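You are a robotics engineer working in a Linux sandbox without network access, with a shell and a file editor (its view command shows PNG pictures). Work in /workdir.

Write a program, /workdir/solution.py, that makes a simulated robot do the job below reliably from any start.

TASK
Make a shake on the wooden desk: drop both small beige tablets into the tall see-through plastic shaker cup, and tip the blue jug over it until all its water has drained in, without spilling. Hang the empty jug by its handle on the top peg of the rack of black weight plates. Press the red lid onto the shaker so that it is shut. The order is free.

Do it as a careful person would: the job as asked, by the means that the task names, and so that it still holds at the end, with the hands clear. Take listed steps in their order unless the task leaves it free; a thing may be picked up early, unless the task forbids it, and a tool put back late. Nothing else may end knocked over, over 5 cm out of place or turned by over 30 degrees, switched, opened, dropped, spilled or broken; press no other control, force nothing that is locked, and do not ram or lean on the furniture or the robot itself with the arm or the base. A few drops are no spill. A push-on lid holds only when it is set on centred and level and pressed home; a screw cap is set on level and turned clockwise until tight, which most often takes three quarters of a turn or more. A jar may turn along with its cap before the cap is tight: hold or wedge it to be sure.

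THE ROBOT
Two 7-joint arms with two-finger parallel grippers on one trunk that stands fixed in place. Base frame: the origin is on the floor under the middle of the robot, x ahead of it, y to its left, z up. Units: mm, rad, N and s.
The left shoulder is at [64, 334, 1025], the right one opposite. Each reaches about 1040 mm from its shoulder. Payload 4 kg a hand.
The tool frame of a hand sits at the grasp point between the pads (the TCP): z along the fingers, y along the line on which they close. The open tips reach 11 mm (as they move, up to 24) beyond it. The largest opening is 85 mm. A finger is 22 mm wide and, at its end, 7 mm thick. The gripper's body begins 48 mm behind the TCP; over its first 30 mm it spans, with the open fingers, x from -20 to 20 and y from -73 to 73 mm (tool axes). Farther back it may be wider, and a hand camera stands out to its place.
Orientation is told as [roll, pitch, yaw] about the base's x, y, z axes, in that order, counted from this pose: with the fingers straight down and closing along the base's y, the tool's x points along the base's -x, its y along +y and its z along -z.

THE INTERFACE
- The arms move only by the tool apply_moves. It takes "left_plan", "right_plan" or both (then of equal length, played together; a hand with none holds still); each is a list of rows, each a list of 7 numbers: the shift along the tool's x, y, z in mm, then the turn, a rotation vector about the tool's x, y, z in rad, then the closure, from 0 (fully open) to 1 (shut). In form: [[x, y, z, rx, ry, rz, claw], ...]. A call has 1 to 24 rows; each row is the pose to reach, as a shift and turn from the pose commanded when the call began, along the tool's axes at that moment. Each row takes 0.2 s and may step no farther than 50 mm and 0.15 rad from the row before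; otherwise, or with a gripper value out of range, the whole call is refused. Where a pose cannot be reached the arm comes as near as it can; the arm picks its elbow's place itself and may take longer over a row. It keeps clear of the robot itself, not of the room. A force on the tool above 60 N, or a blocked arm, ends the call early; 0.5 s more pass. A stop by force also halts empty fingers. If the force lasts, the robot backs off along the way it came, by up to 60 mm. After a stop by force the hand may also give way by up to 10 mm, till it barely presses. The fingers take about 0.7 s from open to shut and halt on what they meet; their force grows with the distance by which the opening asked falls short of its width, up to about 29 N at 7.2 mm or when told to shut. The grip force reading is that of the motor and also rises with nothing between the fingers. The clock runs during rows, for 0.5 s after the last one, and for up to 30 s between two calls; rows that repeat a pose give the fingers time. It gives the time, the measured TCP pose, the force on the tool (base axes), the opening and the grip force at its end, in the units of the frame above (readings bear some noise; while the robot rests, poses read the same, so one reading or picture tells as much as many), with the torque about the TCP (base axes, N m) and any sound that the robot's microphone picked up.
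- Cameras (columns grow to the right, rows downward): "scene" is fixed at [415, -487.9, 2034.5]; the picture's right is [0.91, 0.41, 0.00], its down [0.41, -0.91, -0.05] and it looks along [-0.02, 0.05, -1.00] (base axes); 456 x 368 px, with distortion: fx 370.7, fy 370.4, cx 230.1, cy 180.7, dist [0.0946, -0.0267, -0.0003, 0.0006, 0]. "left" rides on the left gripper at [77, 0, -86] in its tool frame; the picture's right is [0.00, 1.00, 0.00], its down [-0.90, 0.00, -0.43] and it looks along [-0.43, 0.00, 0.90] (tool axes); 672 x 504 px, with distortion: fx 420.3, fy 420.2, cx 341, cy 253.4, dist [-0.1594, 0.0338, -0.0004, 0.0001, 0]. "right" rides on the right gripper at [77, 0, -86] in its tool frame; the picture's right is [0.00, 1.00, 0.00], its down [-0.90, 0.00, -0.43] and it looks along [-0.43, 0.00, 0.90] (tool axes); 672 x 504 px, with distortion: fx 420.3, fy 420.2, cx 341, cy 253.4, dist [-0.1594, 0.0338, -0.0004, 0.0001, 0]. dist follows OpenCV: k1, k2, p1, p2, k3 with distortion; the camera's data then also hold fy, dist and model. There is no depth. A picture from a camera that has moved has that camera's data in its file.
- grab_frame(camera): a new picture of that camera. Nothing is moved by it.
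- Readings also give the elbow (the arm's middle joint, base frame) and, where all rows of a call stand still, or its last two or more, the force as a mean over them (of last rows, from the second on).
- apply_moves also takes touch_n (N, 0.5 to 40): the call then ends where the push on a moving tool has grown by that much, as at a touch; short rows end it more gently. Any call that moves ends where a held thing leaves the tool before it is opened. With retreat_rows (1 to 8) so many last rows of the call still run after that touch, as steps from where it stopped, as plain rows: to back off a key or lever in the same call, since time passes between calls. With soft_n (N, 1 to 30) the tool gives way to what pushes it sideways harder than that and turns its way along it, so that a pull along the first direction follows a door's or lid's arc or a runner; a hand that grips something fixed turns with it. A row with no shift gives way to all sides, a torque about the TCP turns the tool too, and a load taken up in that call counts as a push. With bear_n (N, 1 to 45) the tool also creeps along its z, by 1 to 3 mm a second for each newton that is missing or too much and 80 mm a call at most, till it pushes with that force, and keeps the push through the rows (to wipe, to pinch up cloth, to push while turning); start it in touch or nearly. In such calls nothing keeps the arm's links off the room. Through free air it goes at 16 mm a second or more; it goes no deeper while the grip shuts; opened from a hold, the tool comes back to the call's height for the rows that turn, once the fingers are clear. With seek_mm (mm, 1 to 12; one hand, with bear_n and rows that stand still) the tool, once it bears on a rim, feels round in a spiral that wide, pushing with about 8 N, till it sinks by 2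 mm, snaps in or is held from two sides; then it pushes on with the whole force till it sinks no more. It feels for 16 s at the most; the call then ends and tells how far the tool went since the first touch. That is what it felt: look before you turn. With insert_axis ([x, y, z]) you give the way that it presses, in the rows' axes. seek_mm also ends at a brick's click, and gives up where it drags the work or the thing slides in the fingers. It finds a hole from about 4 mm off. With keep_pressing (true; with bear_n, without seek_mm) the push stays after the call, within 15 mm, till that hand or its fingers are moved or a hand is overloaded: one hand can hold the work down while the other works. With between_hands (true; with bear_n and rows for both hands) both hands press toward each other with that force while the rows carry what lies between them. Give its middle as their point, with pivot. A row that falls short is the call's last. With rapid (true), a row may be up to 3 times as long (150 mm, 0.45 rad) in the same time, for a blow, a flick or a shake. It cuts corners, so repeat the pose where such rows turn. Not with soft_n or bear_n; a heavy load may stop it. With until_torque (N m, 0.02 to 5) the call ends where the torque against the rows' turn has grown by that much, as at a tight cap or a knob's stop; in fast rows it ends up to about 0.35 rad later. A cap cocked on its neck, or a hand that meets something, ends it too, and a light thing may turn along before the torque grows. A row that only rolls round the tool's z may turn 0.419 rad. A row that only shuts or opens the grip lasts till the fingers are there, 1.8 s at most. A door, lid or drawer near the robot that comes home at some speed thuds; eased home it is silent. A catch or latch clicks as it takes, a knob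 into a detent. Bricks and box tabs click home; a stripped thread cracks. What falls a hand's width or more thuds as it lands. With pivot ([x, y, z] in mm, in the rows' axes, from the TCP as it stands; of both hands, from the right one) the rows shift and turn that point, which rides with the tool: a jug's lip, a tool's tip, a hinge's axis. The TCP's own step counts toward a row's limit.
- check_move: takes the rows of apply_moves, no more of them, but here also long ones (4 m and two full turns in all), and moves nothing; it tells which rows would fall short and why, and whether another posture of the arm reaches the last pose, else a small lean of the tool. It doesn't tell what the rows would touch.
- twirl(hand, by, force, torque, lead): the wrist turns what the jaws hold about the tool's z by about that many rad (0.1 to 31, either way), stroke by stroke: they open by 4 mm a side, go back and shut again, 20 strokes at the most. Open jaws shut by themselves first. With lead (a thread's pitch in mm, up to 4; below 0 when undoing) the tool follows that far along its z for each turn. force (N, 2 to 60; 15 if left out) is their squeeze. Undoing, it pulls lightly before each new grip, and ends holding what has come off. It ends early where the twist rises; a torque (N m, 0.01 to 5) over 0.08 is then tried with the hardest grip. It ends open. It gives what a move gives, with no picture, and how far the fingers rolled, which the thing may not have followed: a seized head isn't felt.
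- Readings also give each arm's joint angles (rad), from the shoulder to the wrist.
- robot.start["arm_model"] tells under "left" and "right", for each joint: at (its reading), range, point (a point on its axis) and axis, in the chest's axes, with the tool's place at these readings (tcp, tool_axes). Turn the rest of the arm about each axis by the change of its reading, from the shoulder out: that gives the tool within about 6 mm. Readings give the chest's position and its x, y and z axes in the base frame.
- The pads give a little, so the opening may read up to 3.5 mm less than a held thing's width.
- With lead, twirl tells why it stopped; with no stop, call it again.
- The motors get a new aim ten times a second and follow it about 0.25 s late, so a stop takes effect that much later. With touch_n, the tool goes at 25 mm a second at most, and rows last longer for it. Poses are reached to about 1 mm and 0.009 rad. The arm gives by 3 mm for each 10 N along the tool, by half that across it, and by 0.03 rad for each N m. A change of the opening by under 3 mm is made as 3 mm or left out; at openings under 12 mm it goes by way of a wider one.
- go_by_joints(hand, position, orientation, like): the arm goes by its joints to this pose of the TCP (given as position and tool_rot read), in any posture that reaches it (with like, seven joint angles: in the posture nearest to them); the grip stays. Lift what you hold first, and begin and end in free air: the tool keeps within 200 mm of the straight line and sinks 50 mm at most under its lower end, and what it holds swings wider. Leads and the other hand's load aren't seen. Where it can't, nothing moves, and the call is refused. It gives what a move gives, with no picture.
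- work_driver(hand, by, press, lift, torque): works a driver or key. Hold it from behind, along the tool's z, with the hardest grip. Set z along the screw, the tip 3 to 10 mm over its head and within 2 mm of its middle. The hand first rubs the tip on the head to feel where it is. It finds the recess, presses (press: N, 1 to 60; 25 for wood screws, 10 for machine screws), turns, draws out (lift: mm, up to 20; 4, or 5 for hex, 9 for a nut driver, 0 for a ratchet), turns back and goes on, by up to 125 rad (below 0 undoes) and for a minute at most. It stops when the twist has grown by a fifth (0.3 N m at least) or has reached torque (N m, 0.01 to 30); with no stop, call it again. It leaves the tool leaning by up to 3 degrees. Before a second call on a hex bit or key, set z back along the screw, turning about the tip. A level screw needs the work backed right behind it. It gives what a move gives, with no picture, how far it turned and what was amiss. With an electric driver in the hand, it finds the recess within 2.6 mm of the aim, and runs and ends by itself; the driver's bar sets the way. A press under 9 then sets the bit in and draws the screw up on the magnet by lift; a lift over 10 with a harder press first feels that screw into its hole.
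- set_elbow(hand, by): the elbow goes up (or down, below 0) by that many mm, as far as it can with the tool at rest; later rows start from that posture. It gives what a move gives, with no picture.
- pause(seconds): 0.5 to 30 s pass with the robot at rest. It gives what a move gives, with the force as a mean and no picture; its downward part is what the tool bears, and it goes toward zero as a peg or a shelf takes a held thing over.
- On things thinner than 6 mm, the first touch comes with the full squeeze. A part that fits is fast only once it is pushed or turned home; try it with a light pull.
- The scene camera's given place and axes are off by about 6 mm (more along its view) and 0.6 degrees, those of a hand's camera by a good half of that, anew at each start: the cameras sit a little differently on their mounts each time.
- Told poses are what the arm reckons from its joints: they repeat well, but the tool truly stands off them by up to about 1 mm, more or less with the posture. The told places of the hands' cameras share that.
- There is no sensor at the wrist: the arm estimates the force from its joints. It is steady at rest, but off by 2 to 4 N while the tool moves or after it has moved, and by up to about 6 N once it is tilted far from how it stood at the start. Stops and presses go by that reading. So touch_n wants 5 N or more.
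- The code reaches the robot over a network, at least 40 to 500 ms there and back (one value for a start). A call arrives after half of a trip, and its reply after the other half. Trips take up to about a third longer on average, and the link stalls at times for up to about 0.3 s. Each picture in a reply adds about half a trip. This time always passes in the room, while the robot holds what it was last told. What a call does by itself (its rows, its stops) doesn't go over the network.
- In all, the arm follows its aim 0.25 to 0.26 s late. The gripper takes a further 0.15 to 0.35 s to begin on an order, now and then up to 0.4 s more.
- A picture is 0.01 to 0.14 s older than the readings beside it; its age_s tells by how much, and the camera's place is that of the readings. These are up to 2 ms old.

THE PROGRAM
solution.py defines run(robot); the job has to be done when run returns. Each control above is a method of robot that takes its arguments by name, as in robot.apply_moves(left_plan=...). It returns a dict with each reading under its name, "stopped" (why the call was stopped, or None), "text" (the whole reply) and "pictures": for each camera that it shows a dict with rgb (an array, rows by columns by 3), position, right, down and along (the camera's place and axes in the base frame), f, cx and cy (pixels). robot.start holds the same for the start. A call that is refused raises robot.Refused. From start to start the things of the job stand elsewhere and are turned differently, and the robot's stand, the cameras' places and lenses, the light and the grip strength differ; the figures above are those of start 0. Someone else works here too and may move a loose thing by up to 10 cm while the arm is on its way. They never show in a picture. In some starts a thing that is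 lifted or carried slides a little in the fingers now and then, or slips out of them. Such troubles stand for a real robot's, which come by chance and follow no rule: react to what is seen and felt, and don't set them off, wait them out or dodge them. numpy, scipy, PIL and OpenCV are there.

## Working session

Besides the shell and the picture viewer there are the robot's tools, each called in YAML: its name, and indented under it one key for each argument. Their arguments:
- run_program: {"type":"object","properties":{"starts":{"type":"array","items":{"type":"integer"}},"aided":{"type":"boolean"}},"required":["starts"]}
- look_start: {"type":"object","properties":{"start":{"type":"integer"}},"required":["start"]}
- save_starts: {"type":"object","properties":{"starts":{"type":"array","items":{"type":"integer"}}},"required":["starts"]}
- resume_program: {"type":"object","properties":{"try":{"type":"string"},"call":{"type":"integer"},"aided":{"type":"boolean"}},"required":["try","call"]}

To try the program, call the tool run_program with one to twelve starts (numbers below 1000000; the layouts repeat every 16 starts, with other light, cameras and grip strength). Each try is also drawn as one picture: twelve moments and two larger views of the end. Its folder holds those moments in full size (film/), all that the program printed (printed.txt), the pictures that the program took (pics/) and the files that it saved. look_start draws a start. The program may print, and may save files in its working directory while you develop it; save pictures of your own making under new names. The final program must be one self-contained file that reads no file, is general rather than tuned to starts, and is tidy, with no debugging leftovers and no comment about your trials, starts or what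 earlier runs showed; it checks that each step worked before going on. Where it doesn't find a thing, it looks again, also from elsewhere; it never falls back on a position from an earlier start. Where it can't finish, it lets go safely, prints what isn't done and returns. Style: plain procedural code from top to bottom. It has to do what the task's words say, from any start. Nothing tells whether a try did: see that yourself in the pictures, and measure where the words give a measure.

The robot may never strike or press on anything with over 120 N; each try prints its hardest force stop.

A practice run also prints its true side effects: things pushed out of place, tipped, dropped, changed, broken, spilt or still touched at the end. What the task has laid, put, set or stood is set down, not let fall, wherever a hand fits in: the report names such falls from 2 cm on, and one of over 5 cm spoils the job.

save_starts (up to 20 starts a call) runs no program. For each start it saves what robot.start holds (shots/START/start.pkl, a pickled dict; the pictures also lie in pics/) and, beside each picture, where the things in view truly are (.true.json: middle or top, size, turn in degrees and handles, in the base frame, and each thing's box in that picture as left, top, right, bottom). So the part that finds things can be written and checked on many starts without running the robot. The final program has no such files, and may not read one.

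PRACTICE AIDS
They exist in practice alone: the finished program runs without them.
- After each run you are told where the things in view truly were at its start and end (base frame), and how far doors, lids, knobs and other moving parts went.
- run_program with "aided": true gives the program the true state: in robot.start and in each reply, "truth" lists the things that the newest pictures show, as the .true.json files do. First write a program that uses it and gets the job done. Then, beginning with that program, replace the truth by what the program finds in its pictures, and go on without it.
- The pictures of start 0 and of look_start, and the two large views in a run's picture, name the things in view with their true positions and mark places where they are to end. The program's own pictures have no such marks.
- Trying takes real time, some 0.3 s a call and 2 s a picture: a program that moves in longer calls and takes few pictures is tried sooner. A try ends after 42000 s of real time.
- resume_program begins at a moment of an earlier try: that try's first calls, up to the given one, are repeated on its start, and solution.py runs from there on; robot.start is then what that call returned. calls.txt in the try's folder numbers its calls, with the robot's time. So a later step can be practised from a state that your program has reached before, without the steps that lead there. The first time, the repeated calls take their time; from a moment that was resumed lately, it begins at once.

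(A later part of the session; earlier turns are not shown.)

View /tmp/sc0.png

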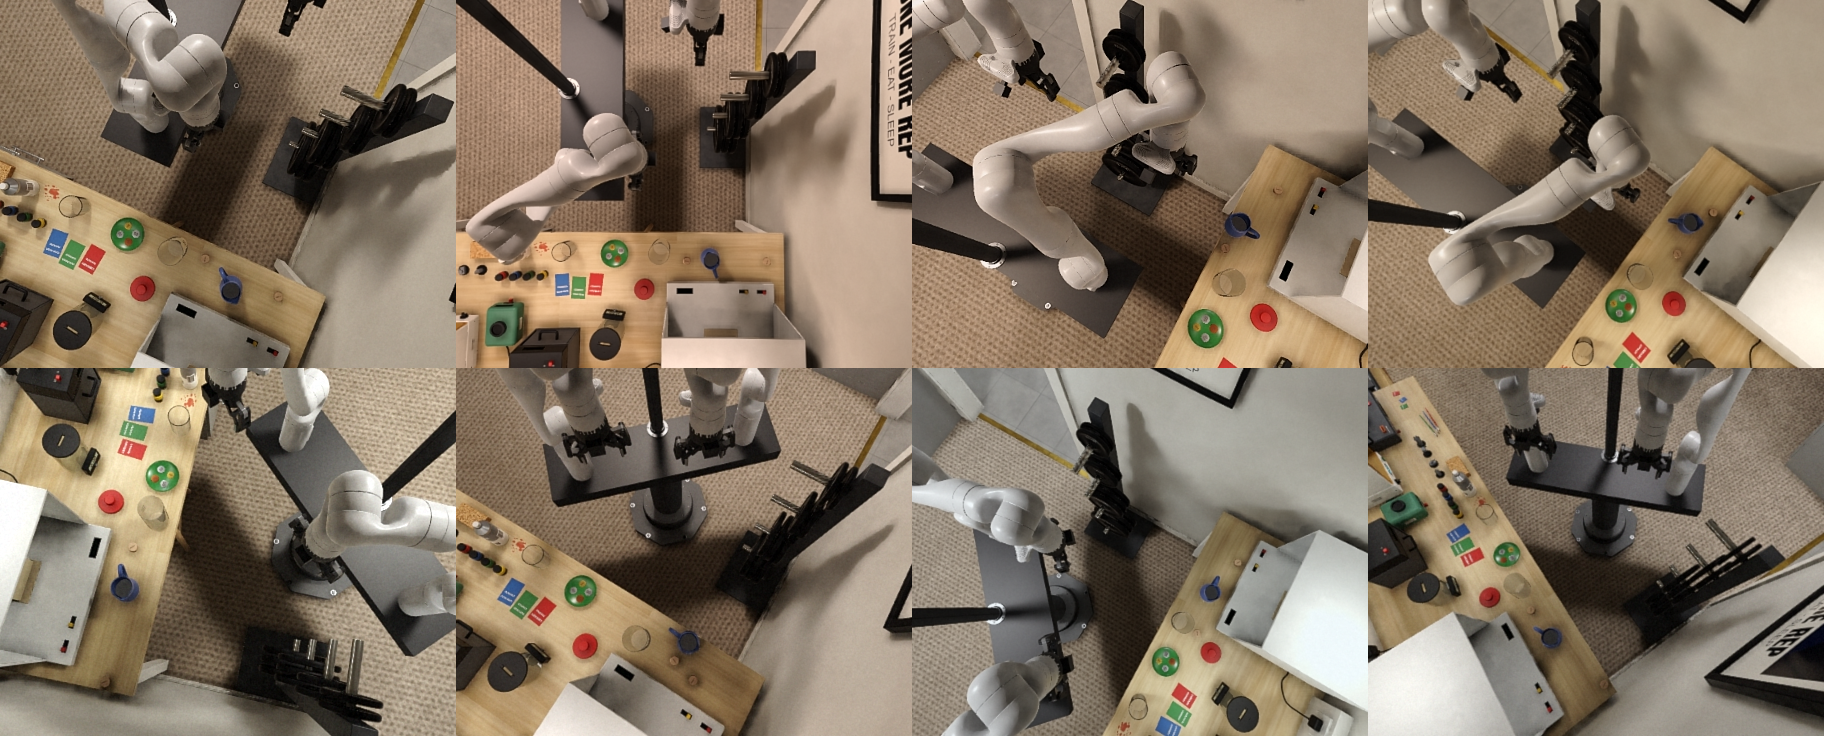

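View /tmp/sc1.png

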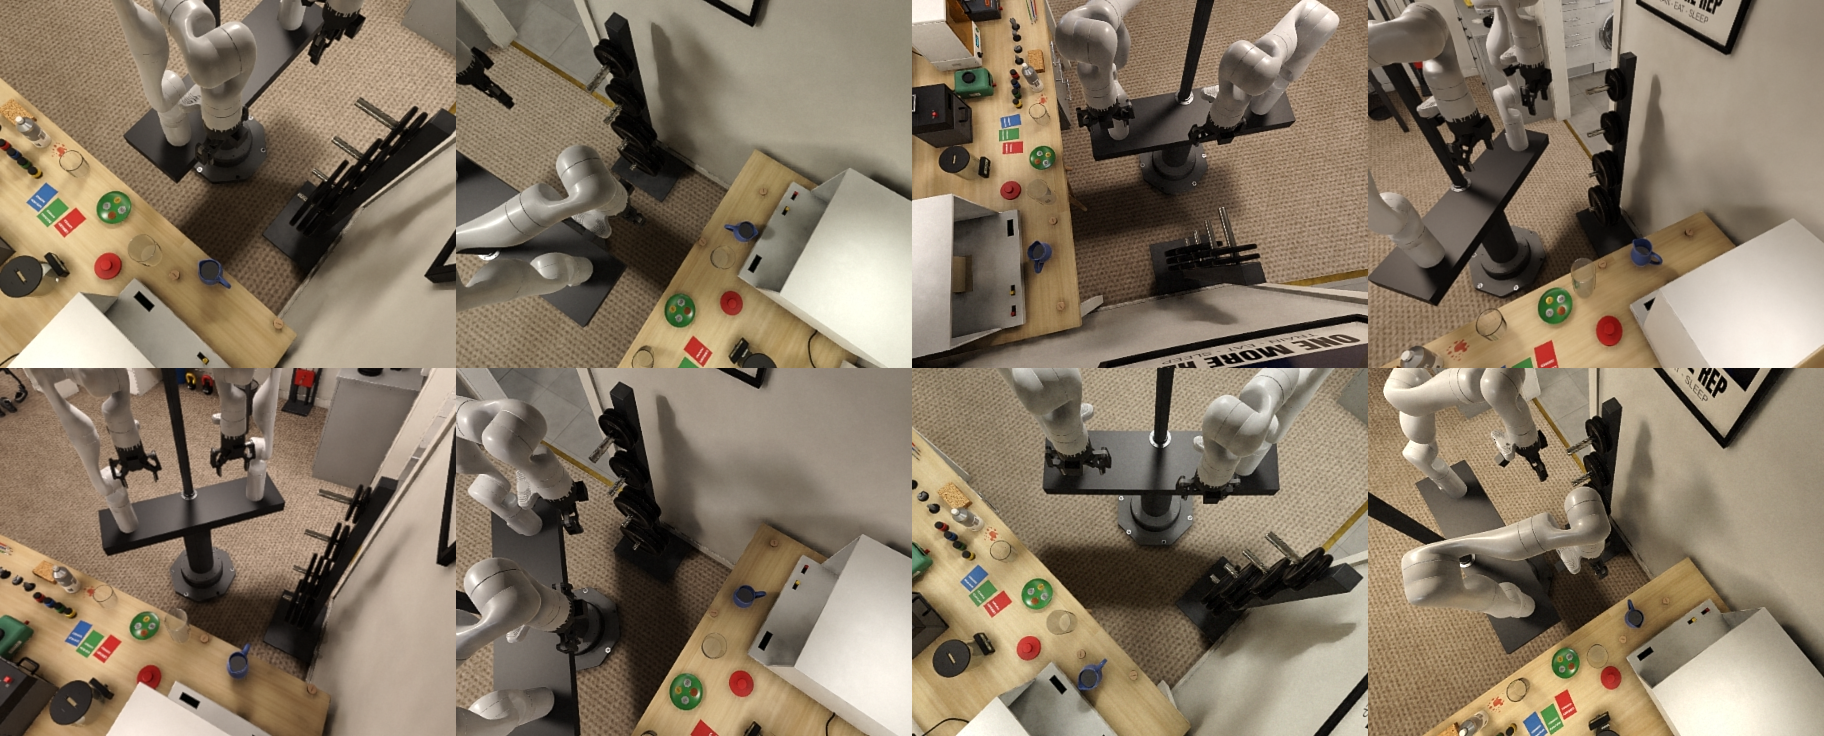

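```bash
cd /workdir; cat > tab2.py <<'E'
import json,pickle,numpy as np,cv2
for s in range(16):
    t=json.load(open(f'shots/{s}/pics/000_scene.true.json'))['things']
    peg=[x for x in t if 'peg' in x['name']][0]
    a=np.radians(peg['yaw']+90); R=np.array([[np.cos(a),np.sin(a)],[-np.sin(a),np.cos(a)]])
    o=np.array(peg['top'][:2])
    f=lambda p:np.round(R@(np.array(p[:2])-o)).astype(int).tolist()
    print(s,'rob',f([0,0]),round(np.degrees(a)),'Rsh',f([60,-330]),'Lsh',f([60,330]),[(x['name'][:4],f(x['centre']),)+((int((x['yaw']-np.degrees(a)+180)%360-180),) if 'jug' in x['name'] else ()) for x in t if 'centre' in x and 'plate' not in x['name']])
im=cv2.imread('shots/11/pics/000_scene.png');im2=cv2.imread('shots/12/pics/000_scene.png')
cv2.imwrite('/tmp/a.png',np.hstack([cv2.resize(i,None,fx=2.2,fy=2.2,interpolation=cv2.INTER_CUBIC) for i in (im,im2)]))
ims=[cv2.imread(f'shots/{s}/pics/000_right.png') for s in (2,3,8,9,15,4)]
cv2.imwrite('/tmp/b.png',np.vstack([np.hstack(ims[:3]),np.hstack(ims[3:])]))
E
python3 tab2.py
```

```text
0 rob [-635, 120] 0 Rsh [-575, -210] Lsh [-575, 450] [('whey', [-218, -570]), ('whey', [50, -582]), ('milk', [-119, -603], 141), ('shak', [-318, -572])]
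1 rob [-635, 70] 0 Rsh [-575, -260] Lsh [-575, 400] [('whey', [-197, -629]), ('whey', [122, -628]), ('milk', [-101, -627], -71), ('shak', [-300, -574])]
2 rob [-585, 120] 0 Rsh [-525, -210] Lsh [-525, 450] [('whey', [-234, -548]), ('whey', [40, -617]), ('milk', [-158, -562], -95), ('shak', [-344, -589])]
3 rob [-585, 70] 0 Rsh [-525, -260] Lsh [-525, 400] [('whey', [-220, -653]), ('whey', [-18, -668]), ('milk', [-123, -598], 121), ('shak', [-366, -578])]
4 rob [-535, 70] 45 Rsh [-726, -206] Lsh [-260, 261] [('whey', [-234, -633]), ('whey', [168, -605]), ('milk', [-117, -617], -157), ('shak', [-333, -576])]
5 rob [-585, 70] 45 Rsh [-776, -206] Lsh [-309, 261] [('whey', [-87, -629]), ('whey', [-5, -648]), ('milk', [-96, -556], 177), ('shak', [-218, -630])]
6 rob [-636, 70] 45 Rsh [-827, -206] Lsh [-360, 261] [('whey', [-327, -658]), ('whey', [13, -672]), ('milk', [-146, -622], 3), ('shak', [-322, -573])]
7 rob [-635, 20] 45 Rsh [-826, -256] Lsh [-359, 211] [('whey', [-228, -632]), ('whey', [148, -545]), ('milk', [-105, -623], -153), ('shak', [-313, -620])]
8 rob [-585, 70] 0 Rsh [-525, -260] Lsh [-525, 400] [('whey', [-191, -630]), ('whey', [133, -534]), ('milk', [-92, -554], 3), ('shak', [-287, -633])]
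9 rob [-635, 120] 0 Rsh [-575, -210] Lsh [-575, 450] [('whey', [-242, -541]), ('whey', [52, -635]), ('milk', [-137, -631], 110), ('shak', [-258, -625])]
10 rob [-635, 70] 0 Rsh [-575, -260] Lsh [-575, 400] [('whey', [-205, -581]), ('whey', [113, -581]), ('milk', [-69, -629], -8), ('shak', [-303, -590])]
11 rob [-635, 71] 45 Rsh [-826, -205] Lsh [-359, 262] [('whey', [-288, -548]), ('whey', [72, -583]), ('milk', [-147, -605], -60), ('shak', [-380, -593])]
12 rob [-685, 70] 45 Rsh [-876, -206] Lsh [-409, 261] [('whey', [-262, -547]), ('whey', [132, -535]), ('milk', [-108, -569], 84), ('shak', [-345, -570])]
13 rob [-585, 70] 45 Rsh [-776, -206] Lsh [-309, 261] [('whey', [-217, -545]), ('whey', [135, -600]), ('milk', [-107, -619], -51), ('shak', [-323, -600])]
14 rob [-585, 120] 45 Rsh [-776, -156] Lsh [-310, 311] [('whey', [-225, -626]), ('whey', [-50, -547]), ('milk', [-148, -626], 92), ('shak', [-334, -589])]
15 rob [-585, 20] 0 Rsh [-525, -310] Lsh [-525, 350] [('whey', [-247, -651]), ('whey', [-8, -622]), ('milk', [-162, -591], 73), ('shak', [-363, -640])]
```

View /tmp/a.png

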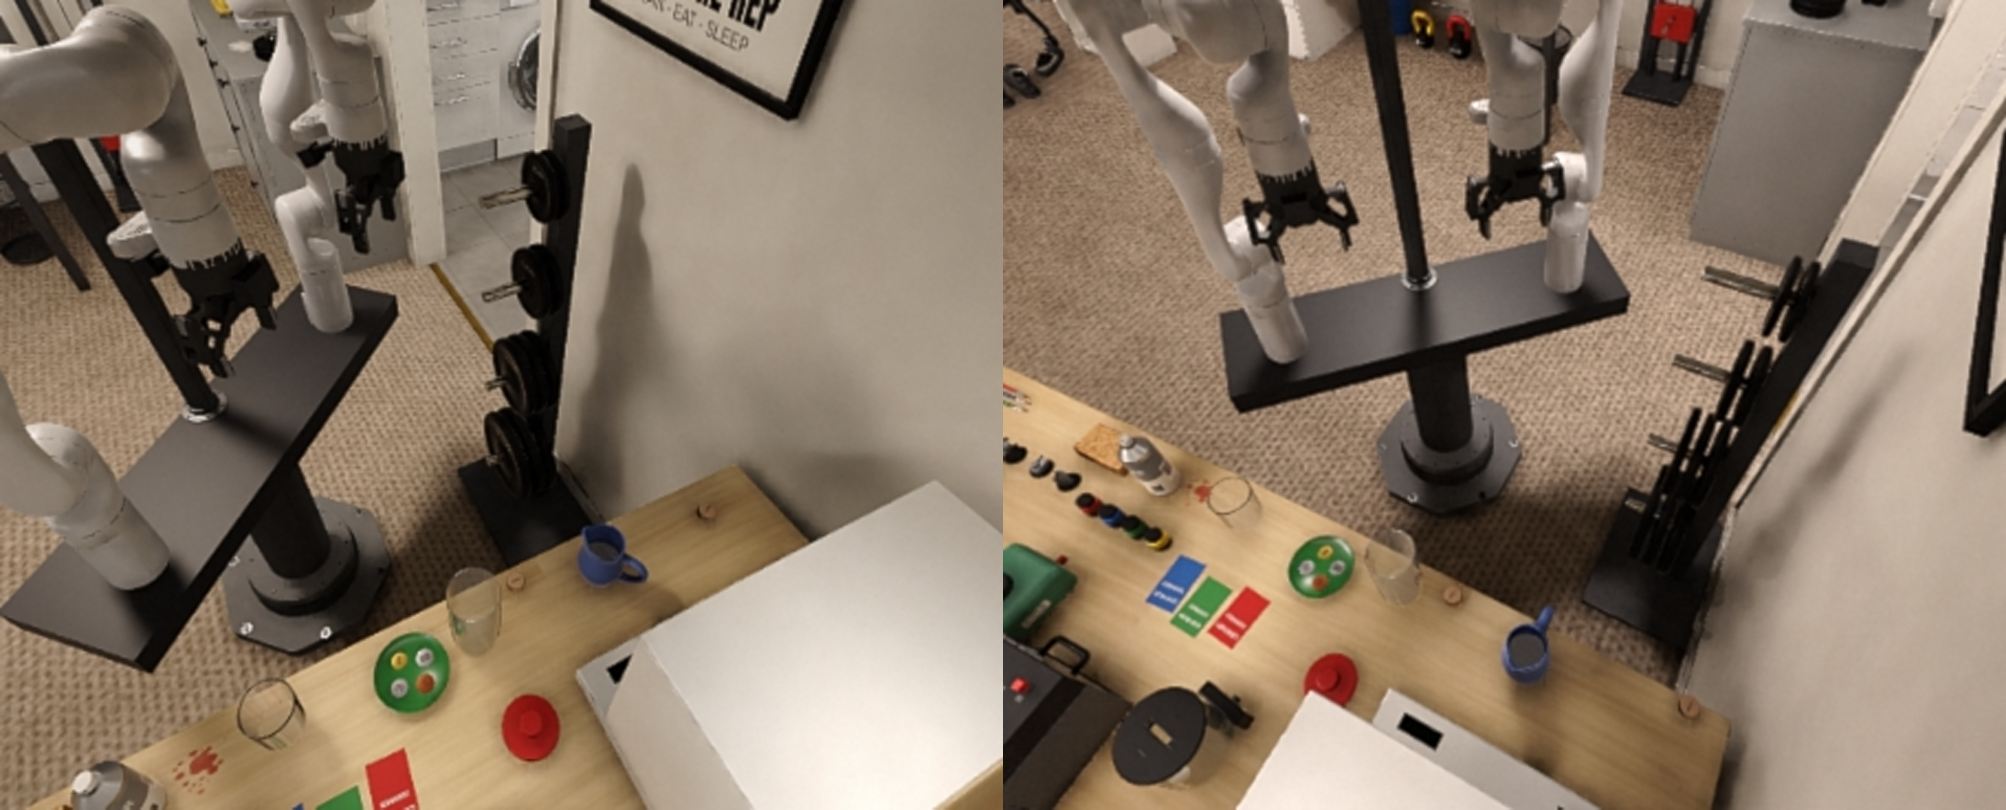

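View /tmp/b.png

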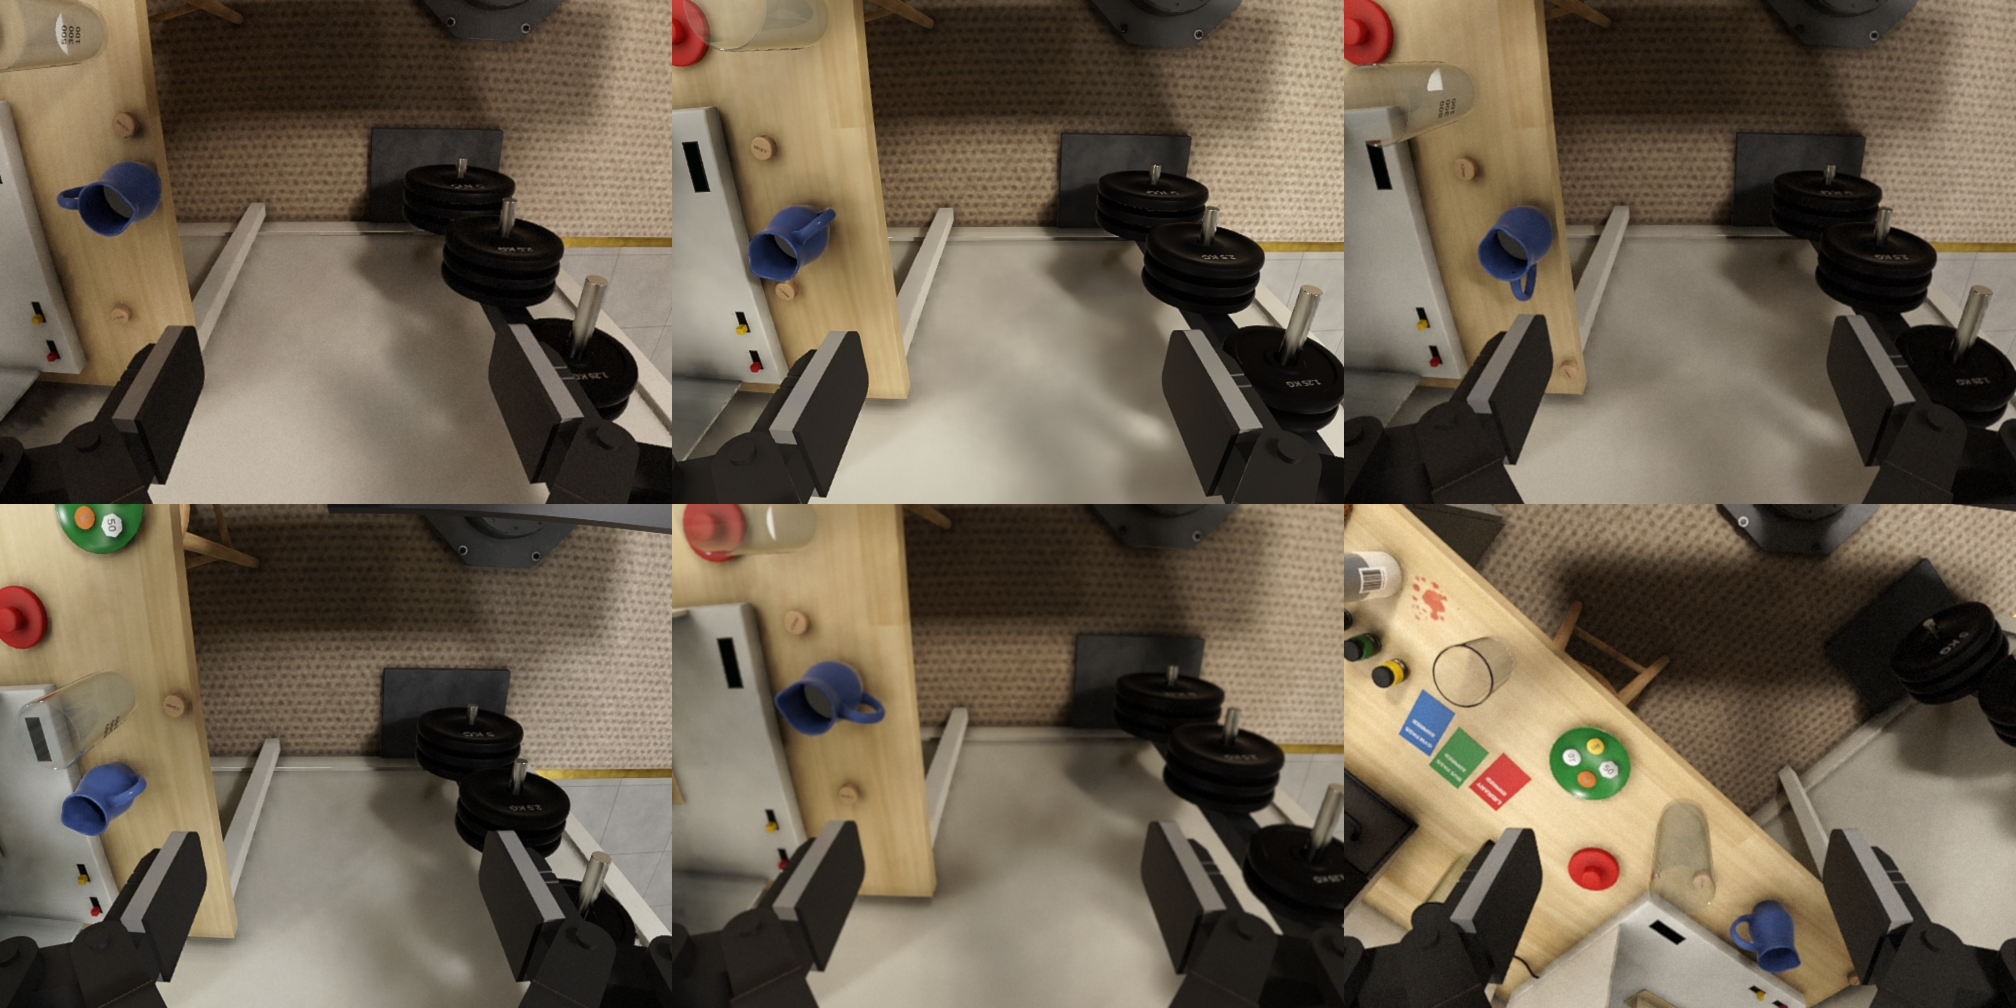

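```bash
mkdir -p /workdir/dev; cd /workdir/dev; cat > base.py <<'E'
import numpy as np, cv2, time, pickle
from scipy.spatial.transform import Rotation as Rot
R0=np.diag([-1.,1.,-1.])
def rot(v): return Rot.from_rotvec(v).as_matrix()
def logr(R): return Rot.from_matrix(R).as_rotvec()
def unit(v):
    v=np.asarray(v,float); return v/np.linalg.norm(v)
def pose(r,h='right'):
    return np.array(r[h+'_position'],float), Rot.from_euler('xyz',r[h+'_tool_rot']).as_matrix()@R0
def rpy(R): return Rot.from_matrix(R@R0.T).as_euler('xyz').tolist()
def frame(z,xhint):
    z=unit(z); x=np.asarray(xhint,float); x=unit(x-z*(x@z)); return np.column_stack([x,np.cross(z,x),z])
S={}
def move(robot,p,R,claw=None,h='right',step=40,astep=0.12,**kw):
    claw=S.get('claw',0) if claw is None else claw
    S['claw']=claw
    for it in range(4):
        p0,Ra=pose(S['r'],h)
        d=Ra.T@(np.asarray(p,float)-p0); w=logr(Ra.T@R)
        n=max(1,int(np.ceil(max(np.linalg.norm(d)/step,np.linalg.norm(w)/astep))))
        m=min(n,24)
        rows=[[*(d*(i+1)/n),*(w*(i+1)/n),claw] for i in range(m)]
        rows=[[float(x) for x in r] for r in rows]
        S['r']=robot.apply_moves(**{h+'_plan':rows},**kw)
        if m==n or S['r']['stopped']: break
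    q,Q=pose(S['r'],h)
    print('move',np.round(p),'err',np.round(q-p,1),np.round(logr(Q@R.T),3),S['r']['stopped'],S['r'][h+'_joint angles'],S['r'][h+'_force'],list(S['r'].get('pictures',{})),S['r']['time_s'])
    return S['r']
CAMP=np.array([77.,0,-86]); CAMZ=unit([-0.43,0,0.9026])
def lookpose(target,dirn,dist,up):
    a=unit(dirn); u=np.asarray(up,float); u=unit(u-a*(u@a))
    C=np.column_stack([u,np.cross(a,u),a])
    cu=np.array([CAMZ[2],0,-CAMZ[0]])
    T=np.column_stack([cu,np.cross(CAMZ,cu),CAMZ])
    R=C@T.T
    return np.asarray(target,float)-a*dist-R@CAMP,R
E
cat > e1.py <<'E'
def run(robot):
    S['r']=robot.start
    jug=np.array([493,-624,830.]);cup=np.array([298,-703,855.])
    def look(t,d,dist,up):
        p,R=lookpose(t,d,dist,up); r=move(robot,p,R); 
        g=robot.grab_frame(camera='right'); return g
    r=move(robot,[400,-500,1150],R0)
    print(r['text']); print(r.keys())
    R=frame([0,0,-1],[0,1,0])
    r=move(robot,[400,-550,1150],R)
    g=robot.grab_frame(camera='right'); print(g['text'],g.keys())
    look(jug,[0,0,-1],260,[0,1,0])
    look(jug,[0,-0.5,-1],260,[0,-1,0]) if False else None
    move(robot,[400,-500,1150],R0)
    move(robot,[400,-500,1150],frame([0,0,-1],[0,-1,0]))
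    print(robot.check_move(right_plan=[[0,0,100,0,0,0,0]]))
    look(jug,[0,-1,-1],260,[0,0,1])
    look(jug,[0,-1,-0.4],230,[0,0,1])
    look(jug,[0,-1,-0.05],230,[0,0,1])
    look(cup,[0,-1,-0.1],280,[0,0,1])
    look(cup,[0,-1,-0.6],280,[0,0,1])
    look([400,-900,1000],[0,-1,-0.2],600,[0,0,1])
    robot.grab_frame(camera='scene')
E
cat base.py e1.py > ../solution.py
```

```text
(no output)
```

run_program:
  starts: [8]
  aided: true

```text
start 8: the program ran to its end; ended at 31 s after 21 calls; force stops 0; side effects: none; picture: runs/003_start8/film.png
truly, at the start (base frame, mm): whey tablet middle [394.0, -700.0, 788.0], turned 175.0 degrees; shaker top [298.0, -703.0, 788.0], turned 162.0 degrees; whey tablet middle [718.0, -604.0, 788.0], turned -160.0 degrees; milk jug middle [493.0, -624.0, 830.0], turned 3.0 degrees; shaker cup middle [298.0, -703.0, 855.0], turned 162.0 degrees; plate tree top peg top [585.0, -70.0, 1132.0], turned -90.0 degrees; weight plate middle [627.0, -70.0, 1117.0], turned -90.0 degrees; weight plate middle [653.0, -70.0, 1117.0], turned -90.0 degrees; weight plate middle [618.0, -70.0, 897.0], turned -90.0 degrees; weight plate middle [650.0, -70.0, 897.0], turned -90.0 degrees
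truly, at the end (base frame, mm): whey tablet middle [394.0, -700.0, 788.0], turned 175.0 degrees; shaker top [298.0, -703.0, 788.0], turned 162.0 degrees; whey tablet middle [718.0, -604.0, 788.0], turned -160.0 degrees; milk jug middle [493.0, -624.0, 830.0], turned 3.0 degrees; shaker cup middle [298.0, -703.0, 855.0], turned 162.0 degrees; plate tree top peg top [585.0, -70.0, 1132.0], turned -90.0 degrees; weight plate middle [627.0, -70.0, 1117.0], turned -90.0 degrees; weight plate middle [653.0, -70.0, 1117.0], turned -90.0 degrees; weight plate middle [618.0, -70.0, 897.0], turned -90.0 degrees; weight plate middle [650.0, -70.0, 897.0], turned -90.0 degrees
truly, parts that move: spray booth lamp switch slides from 0 (shut) to 16 (open) mm: 0 at the start, 0 to 0 on the way, 0 at the end; spray booth fan switch slides from 0 (shut) to 16 (open) mm: 0 at the start, 0 to 0 on the way, 0 at the end
r [ 0.1  0.  -0.3] [0.002 0.    0.001] None [0.429, 0.26, 1.218, 1.379, -0.246, 1.67, -0.817] [-1.3, -0.2, -0.3] [] 14.8
{'stopped': None, 'text': 'every row is in reach', 'every row is in reach': '', 'truth': [{'name': 'whey tablet', 'centre': [394.0, -700.0, 788.0], 'size': [30.0, 30.0, 16.0], 'yaw': 175.0, 'tilt': 0, 'foot_top_z': [780.0, 796.0]}, {'name': 'shaker', 'top': [298.0, -703.0, 788.0], 'size': [46.0, 46.0], 'yaw': 162.0}, {'name': 'whey tablet', 'centre': [718.0, -604.0, 788.0], 'size': [30.0, 30.0, 16.0], 'yaw': -160.0, 'tilt': 0, 'foot_top_z': [780.0, 796.0]}, {'name': 'milk jug', 'centre': [493.0, -624.0, 830.0], 'size': [115.0, 75.0, 100.0], 'yaw': 3.0, 'tilt': 0, 'foot_top_z': [780.0, 880.0], 'handles': [[546.0, -622.0, 844.0]]}, {'name': 'shaker cup', 'centre': [298.0, -703.0, 855.0], 'size': [76.0, 74.0, 150.0], 'yaw': 162.0, 'tilt': 0, 'foot_top_z':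 [780.0, 930.0]}, {'name': 'plate tree top peg', 'top': [585.0, -70.0, 1132.0], 'size': [25.0, 150.0], 'yaw': -90.0}, {'name': 'weight plate', 'centre': [627.0, -70.0, 1117.0], 'size': [130.0, 130.0, 14.0], 'yaw': -90.0, 'tilt': 90, 'foot_top_z': [1052.0, 1182.0]}, {'name': 'weight plate', 'centre': [653.0, -70.0, 1117.0], 'size': [130.0, 130.0, 14.0], 'yaw': -90.0, 'tilt': 90, 'foot_top_z': [1052.0, 1182.0]}, {'name': 'weight plate', 'centre': [618.0, -70.0, 897.0], 'size': [160.0, 160.0, 20.0], 'yaw': -90.0, 'tilt': 90, 'foot_top_z': [817.0, 977.0]}, {'name': 'weight plate', 'centre': [650.0, -70.0, 897.0], 'size': [160.0, 160.0, 20.0], 'yaw': -90.0, 'tilt': 90, 'foot_top_z': [817.0, 977.0]}], 'pictures': {}}
move [ 493. -495.  913.] err [-0.8 -0.  -0.1] [-0.007  0.002  0.004] None [0.396, 0.86, 0.169, 1.857, 1.114, 1.276, -2.67] [3.3, -1.4, 0.7] [] 20.2
move [ 493. -501.  844.] err [-0.1  0.6 -0.7] [ 0.008 -0.    -0.003] None [0.428, 1.307, 0.178, 1.684, 1.175, 1.527, -2.934] [3.0, -0.3, 0.1] [] 22.1
move [ 493. -503.  803.] err [-0.2 -0.9  0.6] [-0.007 -0.001 -0.002] None [0.485, 1.669, 0.344, 1.424, 1.094, 1.689, -2.936] [2.8, -0.8, -0.2] [] 23.8
move [ 298. -531.  839.] err [-0.2 -0.3  0.2] [-0.001  0.004  0.005] None [1.073, 1.85, 0.642, 2.093, 0.562, 0.915, -2.971] [3.7, -2.1, -1.0] [] 25.9
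move [ 298. -541.  914.] err [-0.4 -0.3  0.4] [ 0.01  -0.004 -0.009] None [1.129, 1.408, 1.059, 2.468, 0.681, 0.393, -2.625] [3.5, -1.7, -2.7] [] 27.7
move [ 400. -414. 1064.] err [ 0.   2.  -1.7] [0.004 0.004 0.001] None [1.278, 1.258, 1.14, 2.03, 0.691, 1.164, -2.288] [3.2, -1.1, -0.5] [] 30.0
```

```bash
cd /workdir; ls runs/003_start8 runs/003_start8/pics; cut -c1-400 runs/003_start8/printed.txt | head -70; cat runs/003_start8/calls.txt | cut -c1-200
cat > dev/sheet.py <<'E'
import sys,cv2,numpy as np,glob,os
def sheet(files,out,cols=3,scale=1.0):
    ims=[]
    for f in files:
        i=cv2.imread(f); 
        c=np.zeros((504,672,3),np.uint8); 
        if i.shape[:2]!=(504,672): 
            k=min(504/i.shape[0],672/i.shape[1]); i=cv2.resize(i,None,fx=k,fy=k,interpolation=cv2.INTER_CUBIC)[:504,:672]
        c[:i.shape[0],:i.shape[1]]=i
        cv2.putText(c,os.path.basename(f)[:-4],(5,22),0,0.7,(0,255,255),2)
        ims.append(cv2.resize(c,None,fx=scale,fy=scale,interpolation=cv2.INTER_AREA))
    while len(ims)%cols: ims.append(ims[0]*0)
    cv2.imwrite(out,np.vstack([np.hstack(ims[i:i+cols]) for i in range(0,len(ims),cols)]))
if __name__=='__main__':
    sheet(sys.argv[4:],sys.argv[1],int(sys.argv[2]),float(sys.argv[3]))
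E
python3 dev/sheet.py /tmp/a.png 3 1 $(ls runs/003_start8/pics/*.png | grep -v 000_)
```

```text
runs/003_start8:
calls.txt
film
film.png
pics
printed.txt
solution.py

runs/003_start8/pics:
000_left.json
000_left.png
000_right.json
000_right.png
000_scene.json
000_scene.png
004_right.json
004_right.png
006_right.json
006_right.png
013_right.json
013_right.png
015_right.json
015_right.png
017_right.json
017_right.png
020_right.json
020_right.png
022_right.json
022_right.png
024_right.json
024_right.png
025_scene.json
025_scene.png
move [ 400 -500 1150] err [-0.1  0.1  0.1] [0. 0. 0.] None [-0.201, 0.155, 0.328, 1.36, -0.049, 1.634, -2.62] [-0.1, -0.8, -0.1] [] 2.0
time_s: 2.0
left_position: [371.9, -55.9, 1202.3]
left_tool_rot: [0.0, 0.0, 0.0]
left_force: [0.5, 0.0, -0.1]
left_moment: [-0.03, 0.09, 0.02]
left_opening: 85.1
left_grip_force: 0.0
left_joint angles: [0.853, 0.515, -0.089, 0.665, 0.047, 1.963, 2.229]
left_elbow: [200.0, 177.9, 1391.0]
right_position: [399.9, -499.9, 1150.1]
right_tool_rot: [0.0, 0.0, 0.0]
right_force: [-0.1, -0.8, -0.1]
right_moment: [0.25, 0.03, 0.06]
right_opening: 85.1
right_grip_force: 0.0
right_joint angles: [-0.201, 0.155, 0.328, 1.36, -0.049, 1.634, -2.62]
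right_elbow: [124.8, -348.9, 1440.0]
right joints allow a turn about the tool's z of: [0.349, -5.76]
chest position: [0.2, -0.1, 1024.8]
chest axes: [[1.0, 0.0, 0.0], [0.0, 1.0, 0.0], [0.0, 0.0, 1.0]]
dict_keys(['stopped', 'text', 'time_s', 'left_position', 'left_tool_rot', 'left_force', 'left_moment', 'left_opening', 'left_grip_force', 'left_joint angles', 'left_elbow', 'right_position', 'right_tool_rot', 'right_force', 'right_moment', 'right_opening', 'right_grip_force', 'right_joint angles', 'right_elbow', "right joints allow a turn about the tool's z of", 'chest position', 'chest axes', 'tr
move [ 400 -550 1150] err [-1.2  7.  -1.1] [-0.002 -0.     0.222] None [0.265, 0.787, 2.004, 1.323, -0.81, 2.049, -3.058] [0.5, -0.4, 0.3] [] 6.5
taken dict_keys(['stopped', 'text', 'taken', 'truth', 'pictures'])
move [ 493. -657.  979.] err [-89.4 106.8 159.8] [-0.419 -0.052  0.208] None [0.225, 0.798, 1.965, 1.321, -0.831, 2.047, -3.063] [-1.1, -1.3, 1.0] [] 7.8
move [ 400 -500 1150] err [-0.3 -0.1  0.1] [-0.004 -0.003 -0.002] None [0.545, 0.496, 1.705, 1.386, -0.504, 1.792, -2.087] [-2.0, -1.4, -0.2] [] 11.3
move [ 400 -500 1150] err [ 0.1  0.  -0.3] [0.002 0.    0.001] None [0.429, 0.26, 1.218, 1.379, -0.246, 1.67, -0.817] [-1.3, -0.2, -0.3] [] 14.8
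{'stopped': None, 'text': 'every row is in reach', 'every row is in reach': '', 'truth': [{'name': 'whey tablet', 'centre': [394.0, -700.0, 788.0], 'size': [30.0, 30.0, 16.0], 'yaw': 175.0, 'tilt': 0, 'foot_top_z': [780.0, 796.0]}, {'name': 'shaker', 'top': [298.0, -703.0, 788.0], 'size': [46.0, 46.0], 'yaw': 162.0}, {'name': 'whey tablet', 'centre': [718.0, -604.0, 788.0], 'size': [30.0, 30.0, 16
move [ 493. -495.  913.] err [-0.8 -0.  -0.1] [-0.007  0.002  0.004] None [0.396, 0.86, 0.169, 1.857, 1.114, 1.276, -2.67] [3.3, -1.4, 0.7] [] 20.2
move [ 493. -501.  844.] err [-0.1  0.6 -0.7] [ 0.008 -0.    -0.003] None [0.428, 1.307, 0.178, 1.684, 1.175, 1.527, -2.934] [3.0, -0.3, 0.1] [] 22.1
move [ 493. -503.  803.] err [-0.2 -0.9  0.6] [-0.007 -0.001 -0.002] None [0.485, 1.669, 0.344, 1.424, 1.094, 1.689, -2.936] [2.8, -0.8, -0.2] [] 23.8
move [ 298. -531.  839.] err [-0.2 -0.3  0.2] [-0.001  0.004  0.005] None [1.073, 1.85, 0.642, 2.093, 0.562, 0.915, -2.971] [3.7, -2.1, -1.0] [] 25.9
move [ 298. -541.  914.] err [-0.4 -0.3  0.4] [ 0.01  -0.004 -0.009] None [1.129, 1.408, 1.059, 2.468, 0.681, 0.393, -2.625] [3.5, -1.7, -2.7] [] 27.7
move [ 400. -414. 1064.] err [ 0.   2.  -1.7] [0.004 0.004 0.001] None [1.278, 1.258, 1.14, 2.03, 0.691, 1.164, -2.288] [3.2, -1.1, -0.5] [] 30.0
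1 2.0 s apply_moves
2 6.5 s apply_moves
3 6.7 s grab_frame
4 7.8 s apply_moves
5 8.0 s grab_frame
6 11.3 s apply_moves
7 14.8 s apply_moves
8 15.0 s check_move
9 20.2 s apply_moves
10 20.4 s grab_frame
11 22.1 s apply_moves
12 22.3 s grab_frame
13 23.8 s apply_moves
14 24.0 s grab_frame
15 25.9 s apply_moves
16 26.1 s grab_frame
17 27.7 s apply_moves
18 27.9 s grab_frame
19 30.0 s apply_moves
20 30.2 s grab_frame
21 30.6 s grab_frame
```

View /tmp/a.png

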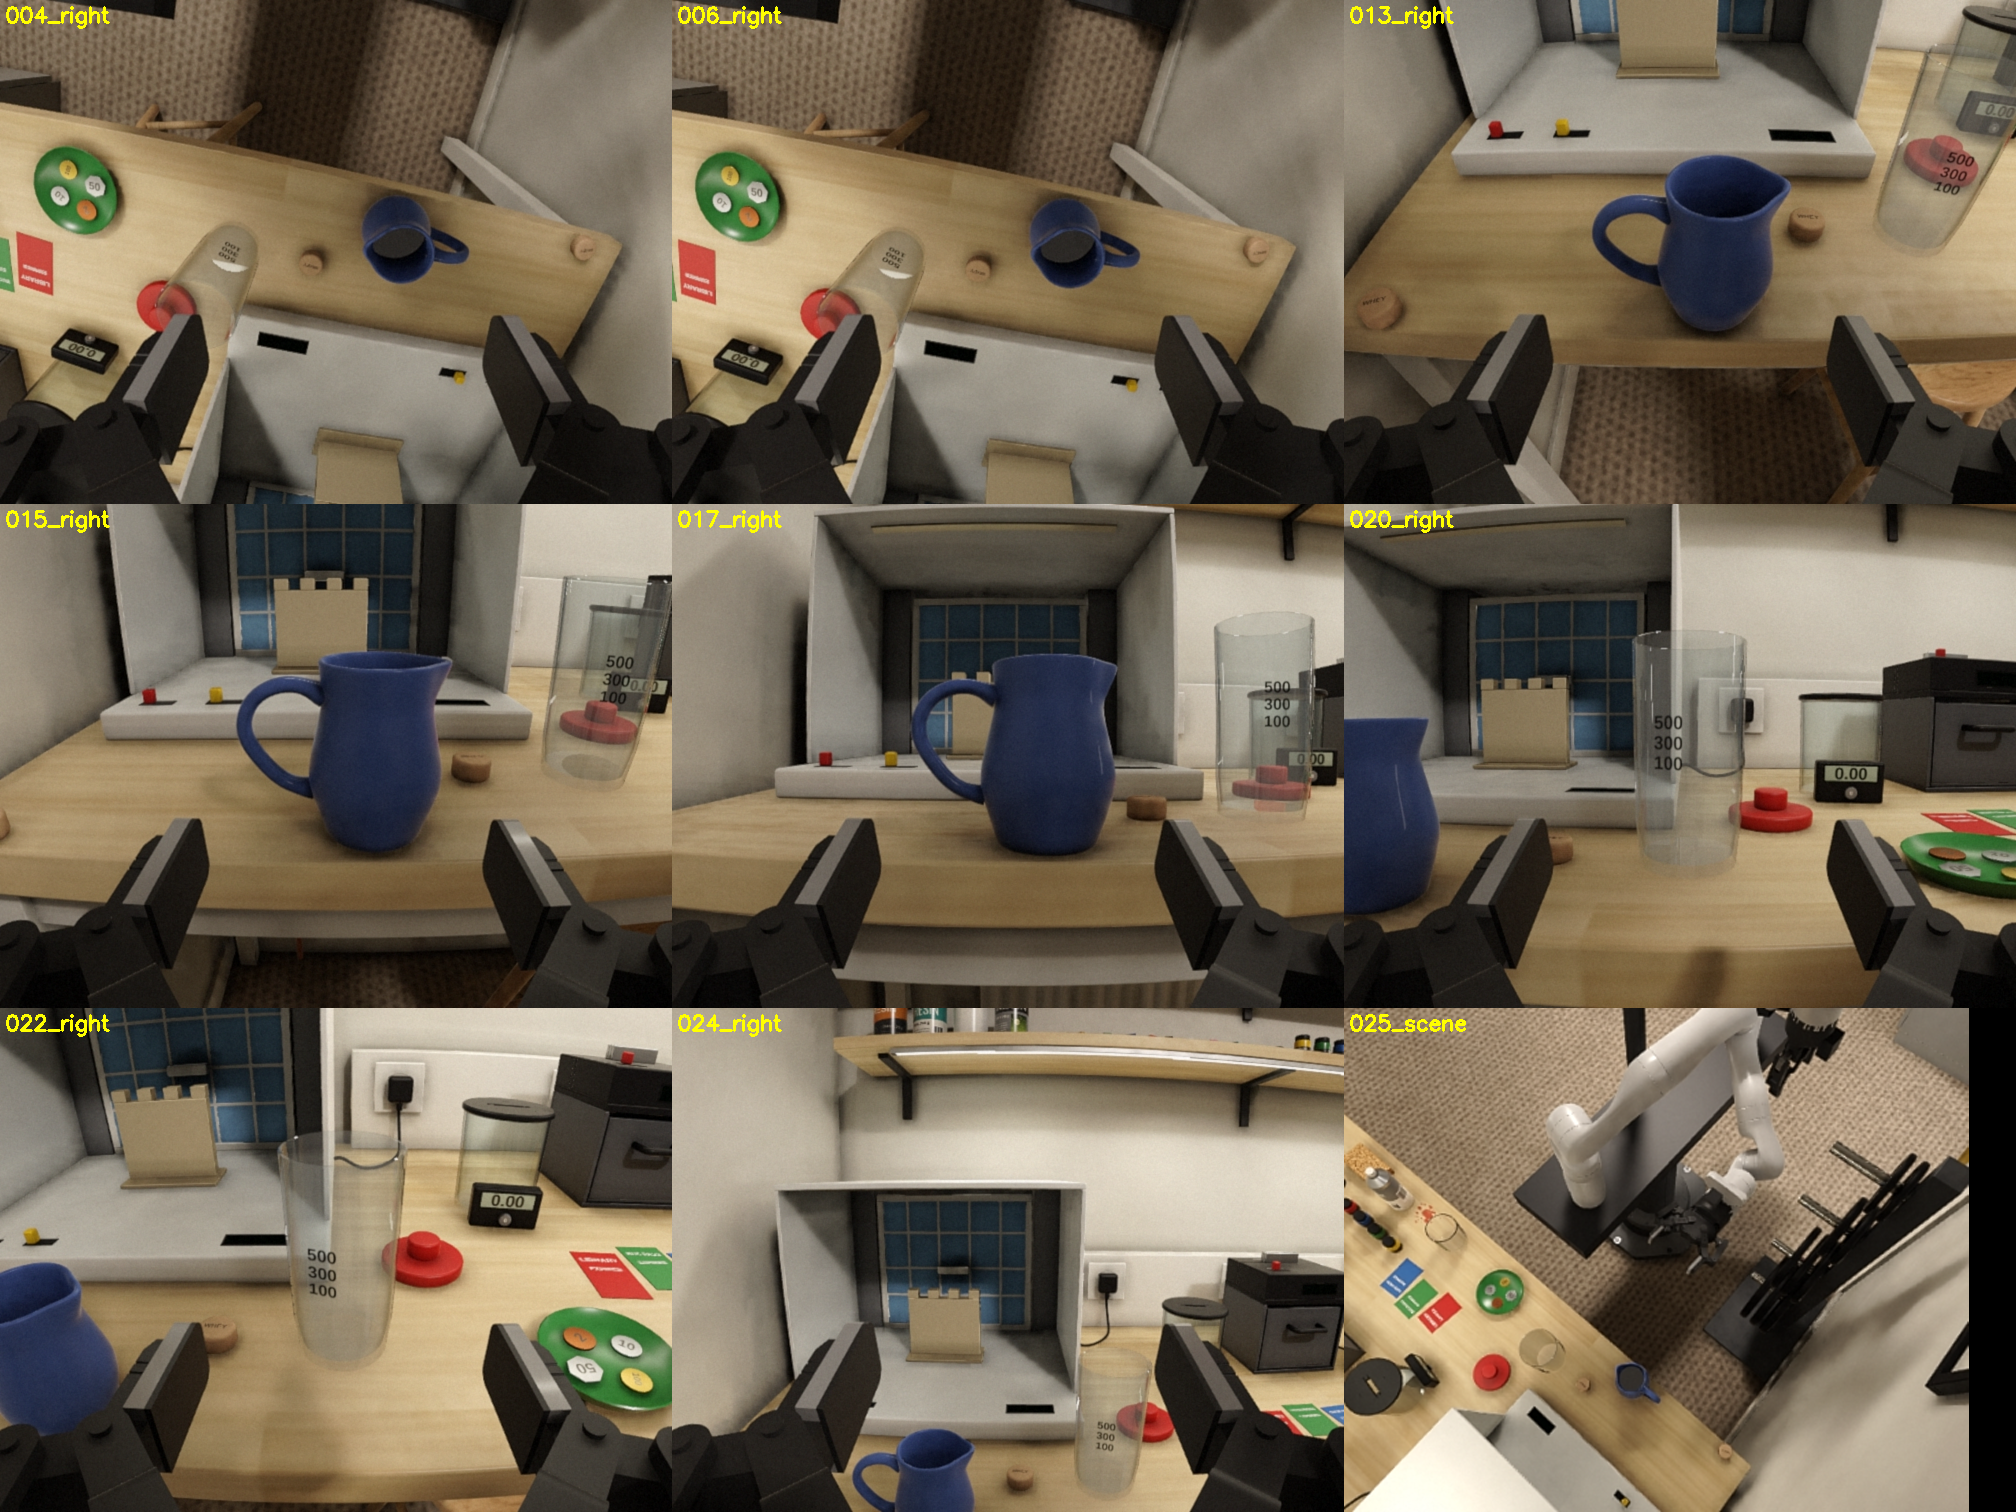

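```bash
cd /workdir/dev; cat > vis.py <<'E'
import numpy as np,cv2,json
def load(f):
    c=json.load(open(f[:-4]+'.json')); c={k:(np.array(v) if isinstance(v,list) else v) for k,v in c.items()}
    c['rgb']=cv2.imread(f)[...,::-1].copy(); return c
def project(c,P):
    d=np.asarray(P,float)-c['position']; z=d@c['along']; x=d@c['right']/z; y=d@c['down']/z
    k1,k2,p1,p2,k3=c['dist']; r=x*x+y*y; s=1+r*(k1+r*(k2+r*k3))
    return np.stack([c['f']*(x*s+2*p1*x*y+p2*(r+2*x*x))+c['cx'],c['fy']*(y*s+p1*(r+2*y*y)+2*p2*x*y)+c['cy']],-1)
def ray(c,uv):
    K=np.array([[c['f'],0,c['cx']],[0,c['fy'],c['cy']],[0,0,1]])
    n=cv2.undistortPointsIter(np.array(uv,float).reshape(-1,1,2),K,np.array(c['dist'],float),None,None,(3,30,1e-9)).reshape(-1,2)
    d=n[:,:1]*c['right']+n[:,1:]*c['down']+c['along']; return d/np.linalg.norm(d,axis=1,keepdims=True)
def tri(obs):
    A=np.zeros((3,3));b=np.zeros(3)
    for c,uv in obs:
        d=ray(c,uv)[0];M=np.eye(3)-np.outer(d,d);A+=M;b+=M@c['position']
    return np.linalg.solve(A,b)
def onplane(c,uv,ax,val):
    d=ray(c,uv)[0]; return c['position']+d*(val-c['position'][ax])/d[ax]
def rectify(c,o,ex,ey,xr,yr,k=5,grid=10):
    xs=np.arange(xr[0],xr[1],1/k);ys=np.arange(yr[1],yr[0],-1/k)
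    X,Y=np.meshgrid(xs,ys);P=np.array(o)+X[...,None]*np.array(ex)+Y[...,None]*np.array(ey)
    uv=project(c,P).astype(np.float32); im=cv2.remap(c['rgb'][...,::-1].copy(),uv[...,0],uv[...,1],cv2.INTER_CUBIC)
    if grid:
        ov=im.copy()
        for x in range(int(np.ceil(xr[0]/grid))*grid,xr[1],grid):
            u=int((x-xr[0])*k);cv2.line(ov,(u,0),(u,im.shape[0]),(0,255,255),1);cv2.putText(im,str(x),(u+1,12),0,.4,(0,0,255),1);cv2.putText(ov,str(x),(u+1,12),0,.4,(0,0,255),1)
        for y in range(int(np.ceil(yr[0]/grid))*grid,yr[1],grid):
            v=int((yr[1]-y)*k);cv2.line(ov,(0,v),(im.shape[1],v),(0,255,255),1);cv2.putText(im,str(y),(1,v-1),0,.4,(0,0,255),1);cv2.putText(ov,str(y),(1,v-1),0,.4,(0,0,255),1)
        im=cv2.addWeighted(im,.7,ov,.3,0)
    return im
E
cat > m1.py <<'E'
from vis import *
D='../runs/003_start8/pics/'
c17,c15,c13,c20,c22,c24,c4=[load(D+f'{n:03d}_right.png') for n in (17,15,13,20,22,24,4)]
a=np.radians(3)
A=rectify(c17,[493,-624,780],[np.cos(a),np.sin(a),0],[0,0,1],(-60,100),(-10,160),k=6)
B=rectify(c20,[298,-703,780],[1,0,0],[0,0,1],(-60,60),(-10,160),k=6)
cv2.imwrite('/tmp/a.png',np.hstack([A,B]))
print('booth top right',tri([(c24,(1084-672,1183-1008)),(c17,(1174-672,507-504))]))
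print('booth top left',tri([(c24,(779-672,1184-1008)),(c17,(816-672,506-504))]))
print('booth base R front bottom',onplane(c15,(530,738-504),2,780),onplane(c15,(103,738-504),2,780))
print('booth base R front top',tri([(c13,(1875-1344,153)),(c17,(1203-672,771-504))]),tri([(c13,(1452-1344,153)),(c17,(776-672,769-504))]))
print('booth wall foot',tri([(c13,(1856-1344,120)),(c17,(1174-672,758-504))]))
print('desk corner',onplane(c4,(620,243),2,780),onplane(c4,(100,126),2,780))
print('lid knob top',tri([(c22,(424,1238-1008)),(c20,(1771-1344,790-504))]))
print('dish',onplane(c4,(76,194),2,790))
print('red switch',tri([(c13,(1495-1344,123)),(c17,(825-672,752-504))]))
print('shelf',ray(c24,(833-672,1038-1008)),c24['position'])
E
python3 m1.py
```

```text
booth top right [ 309.21135095 -850.70509941 1106.89790659]
booth top left [ 718.48728443 -850.34783949 1110.00297145]
booth base R front bottom [ 304.68478726 -788.54618432  780.        ] [ 733.16318902 -793.657958    780.        ]
booth base R front top [ 310.62312305 -782.11583467  808.70750972] [ 719.85793048 -777.42569449  810.63564048]
booth wall foot [ 319.72677121 -829.35801247  819.01591458]
desk corner [ 775.18156455 -588.27016858  780.        ] [ 132.89233587 -586.79920097  780.        ]
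lid knob top [ 218.0203668  -809.25196057  811.52672544]
dish [ 107.96086291 -669.86002222  790.        ]
red switch [ 681.27004112 -805.96230689  825.93230148]
shelf [[ 0.37634935 -0.87897894  0.29284329]] [ 400.3 -309.4 1114.6]
```

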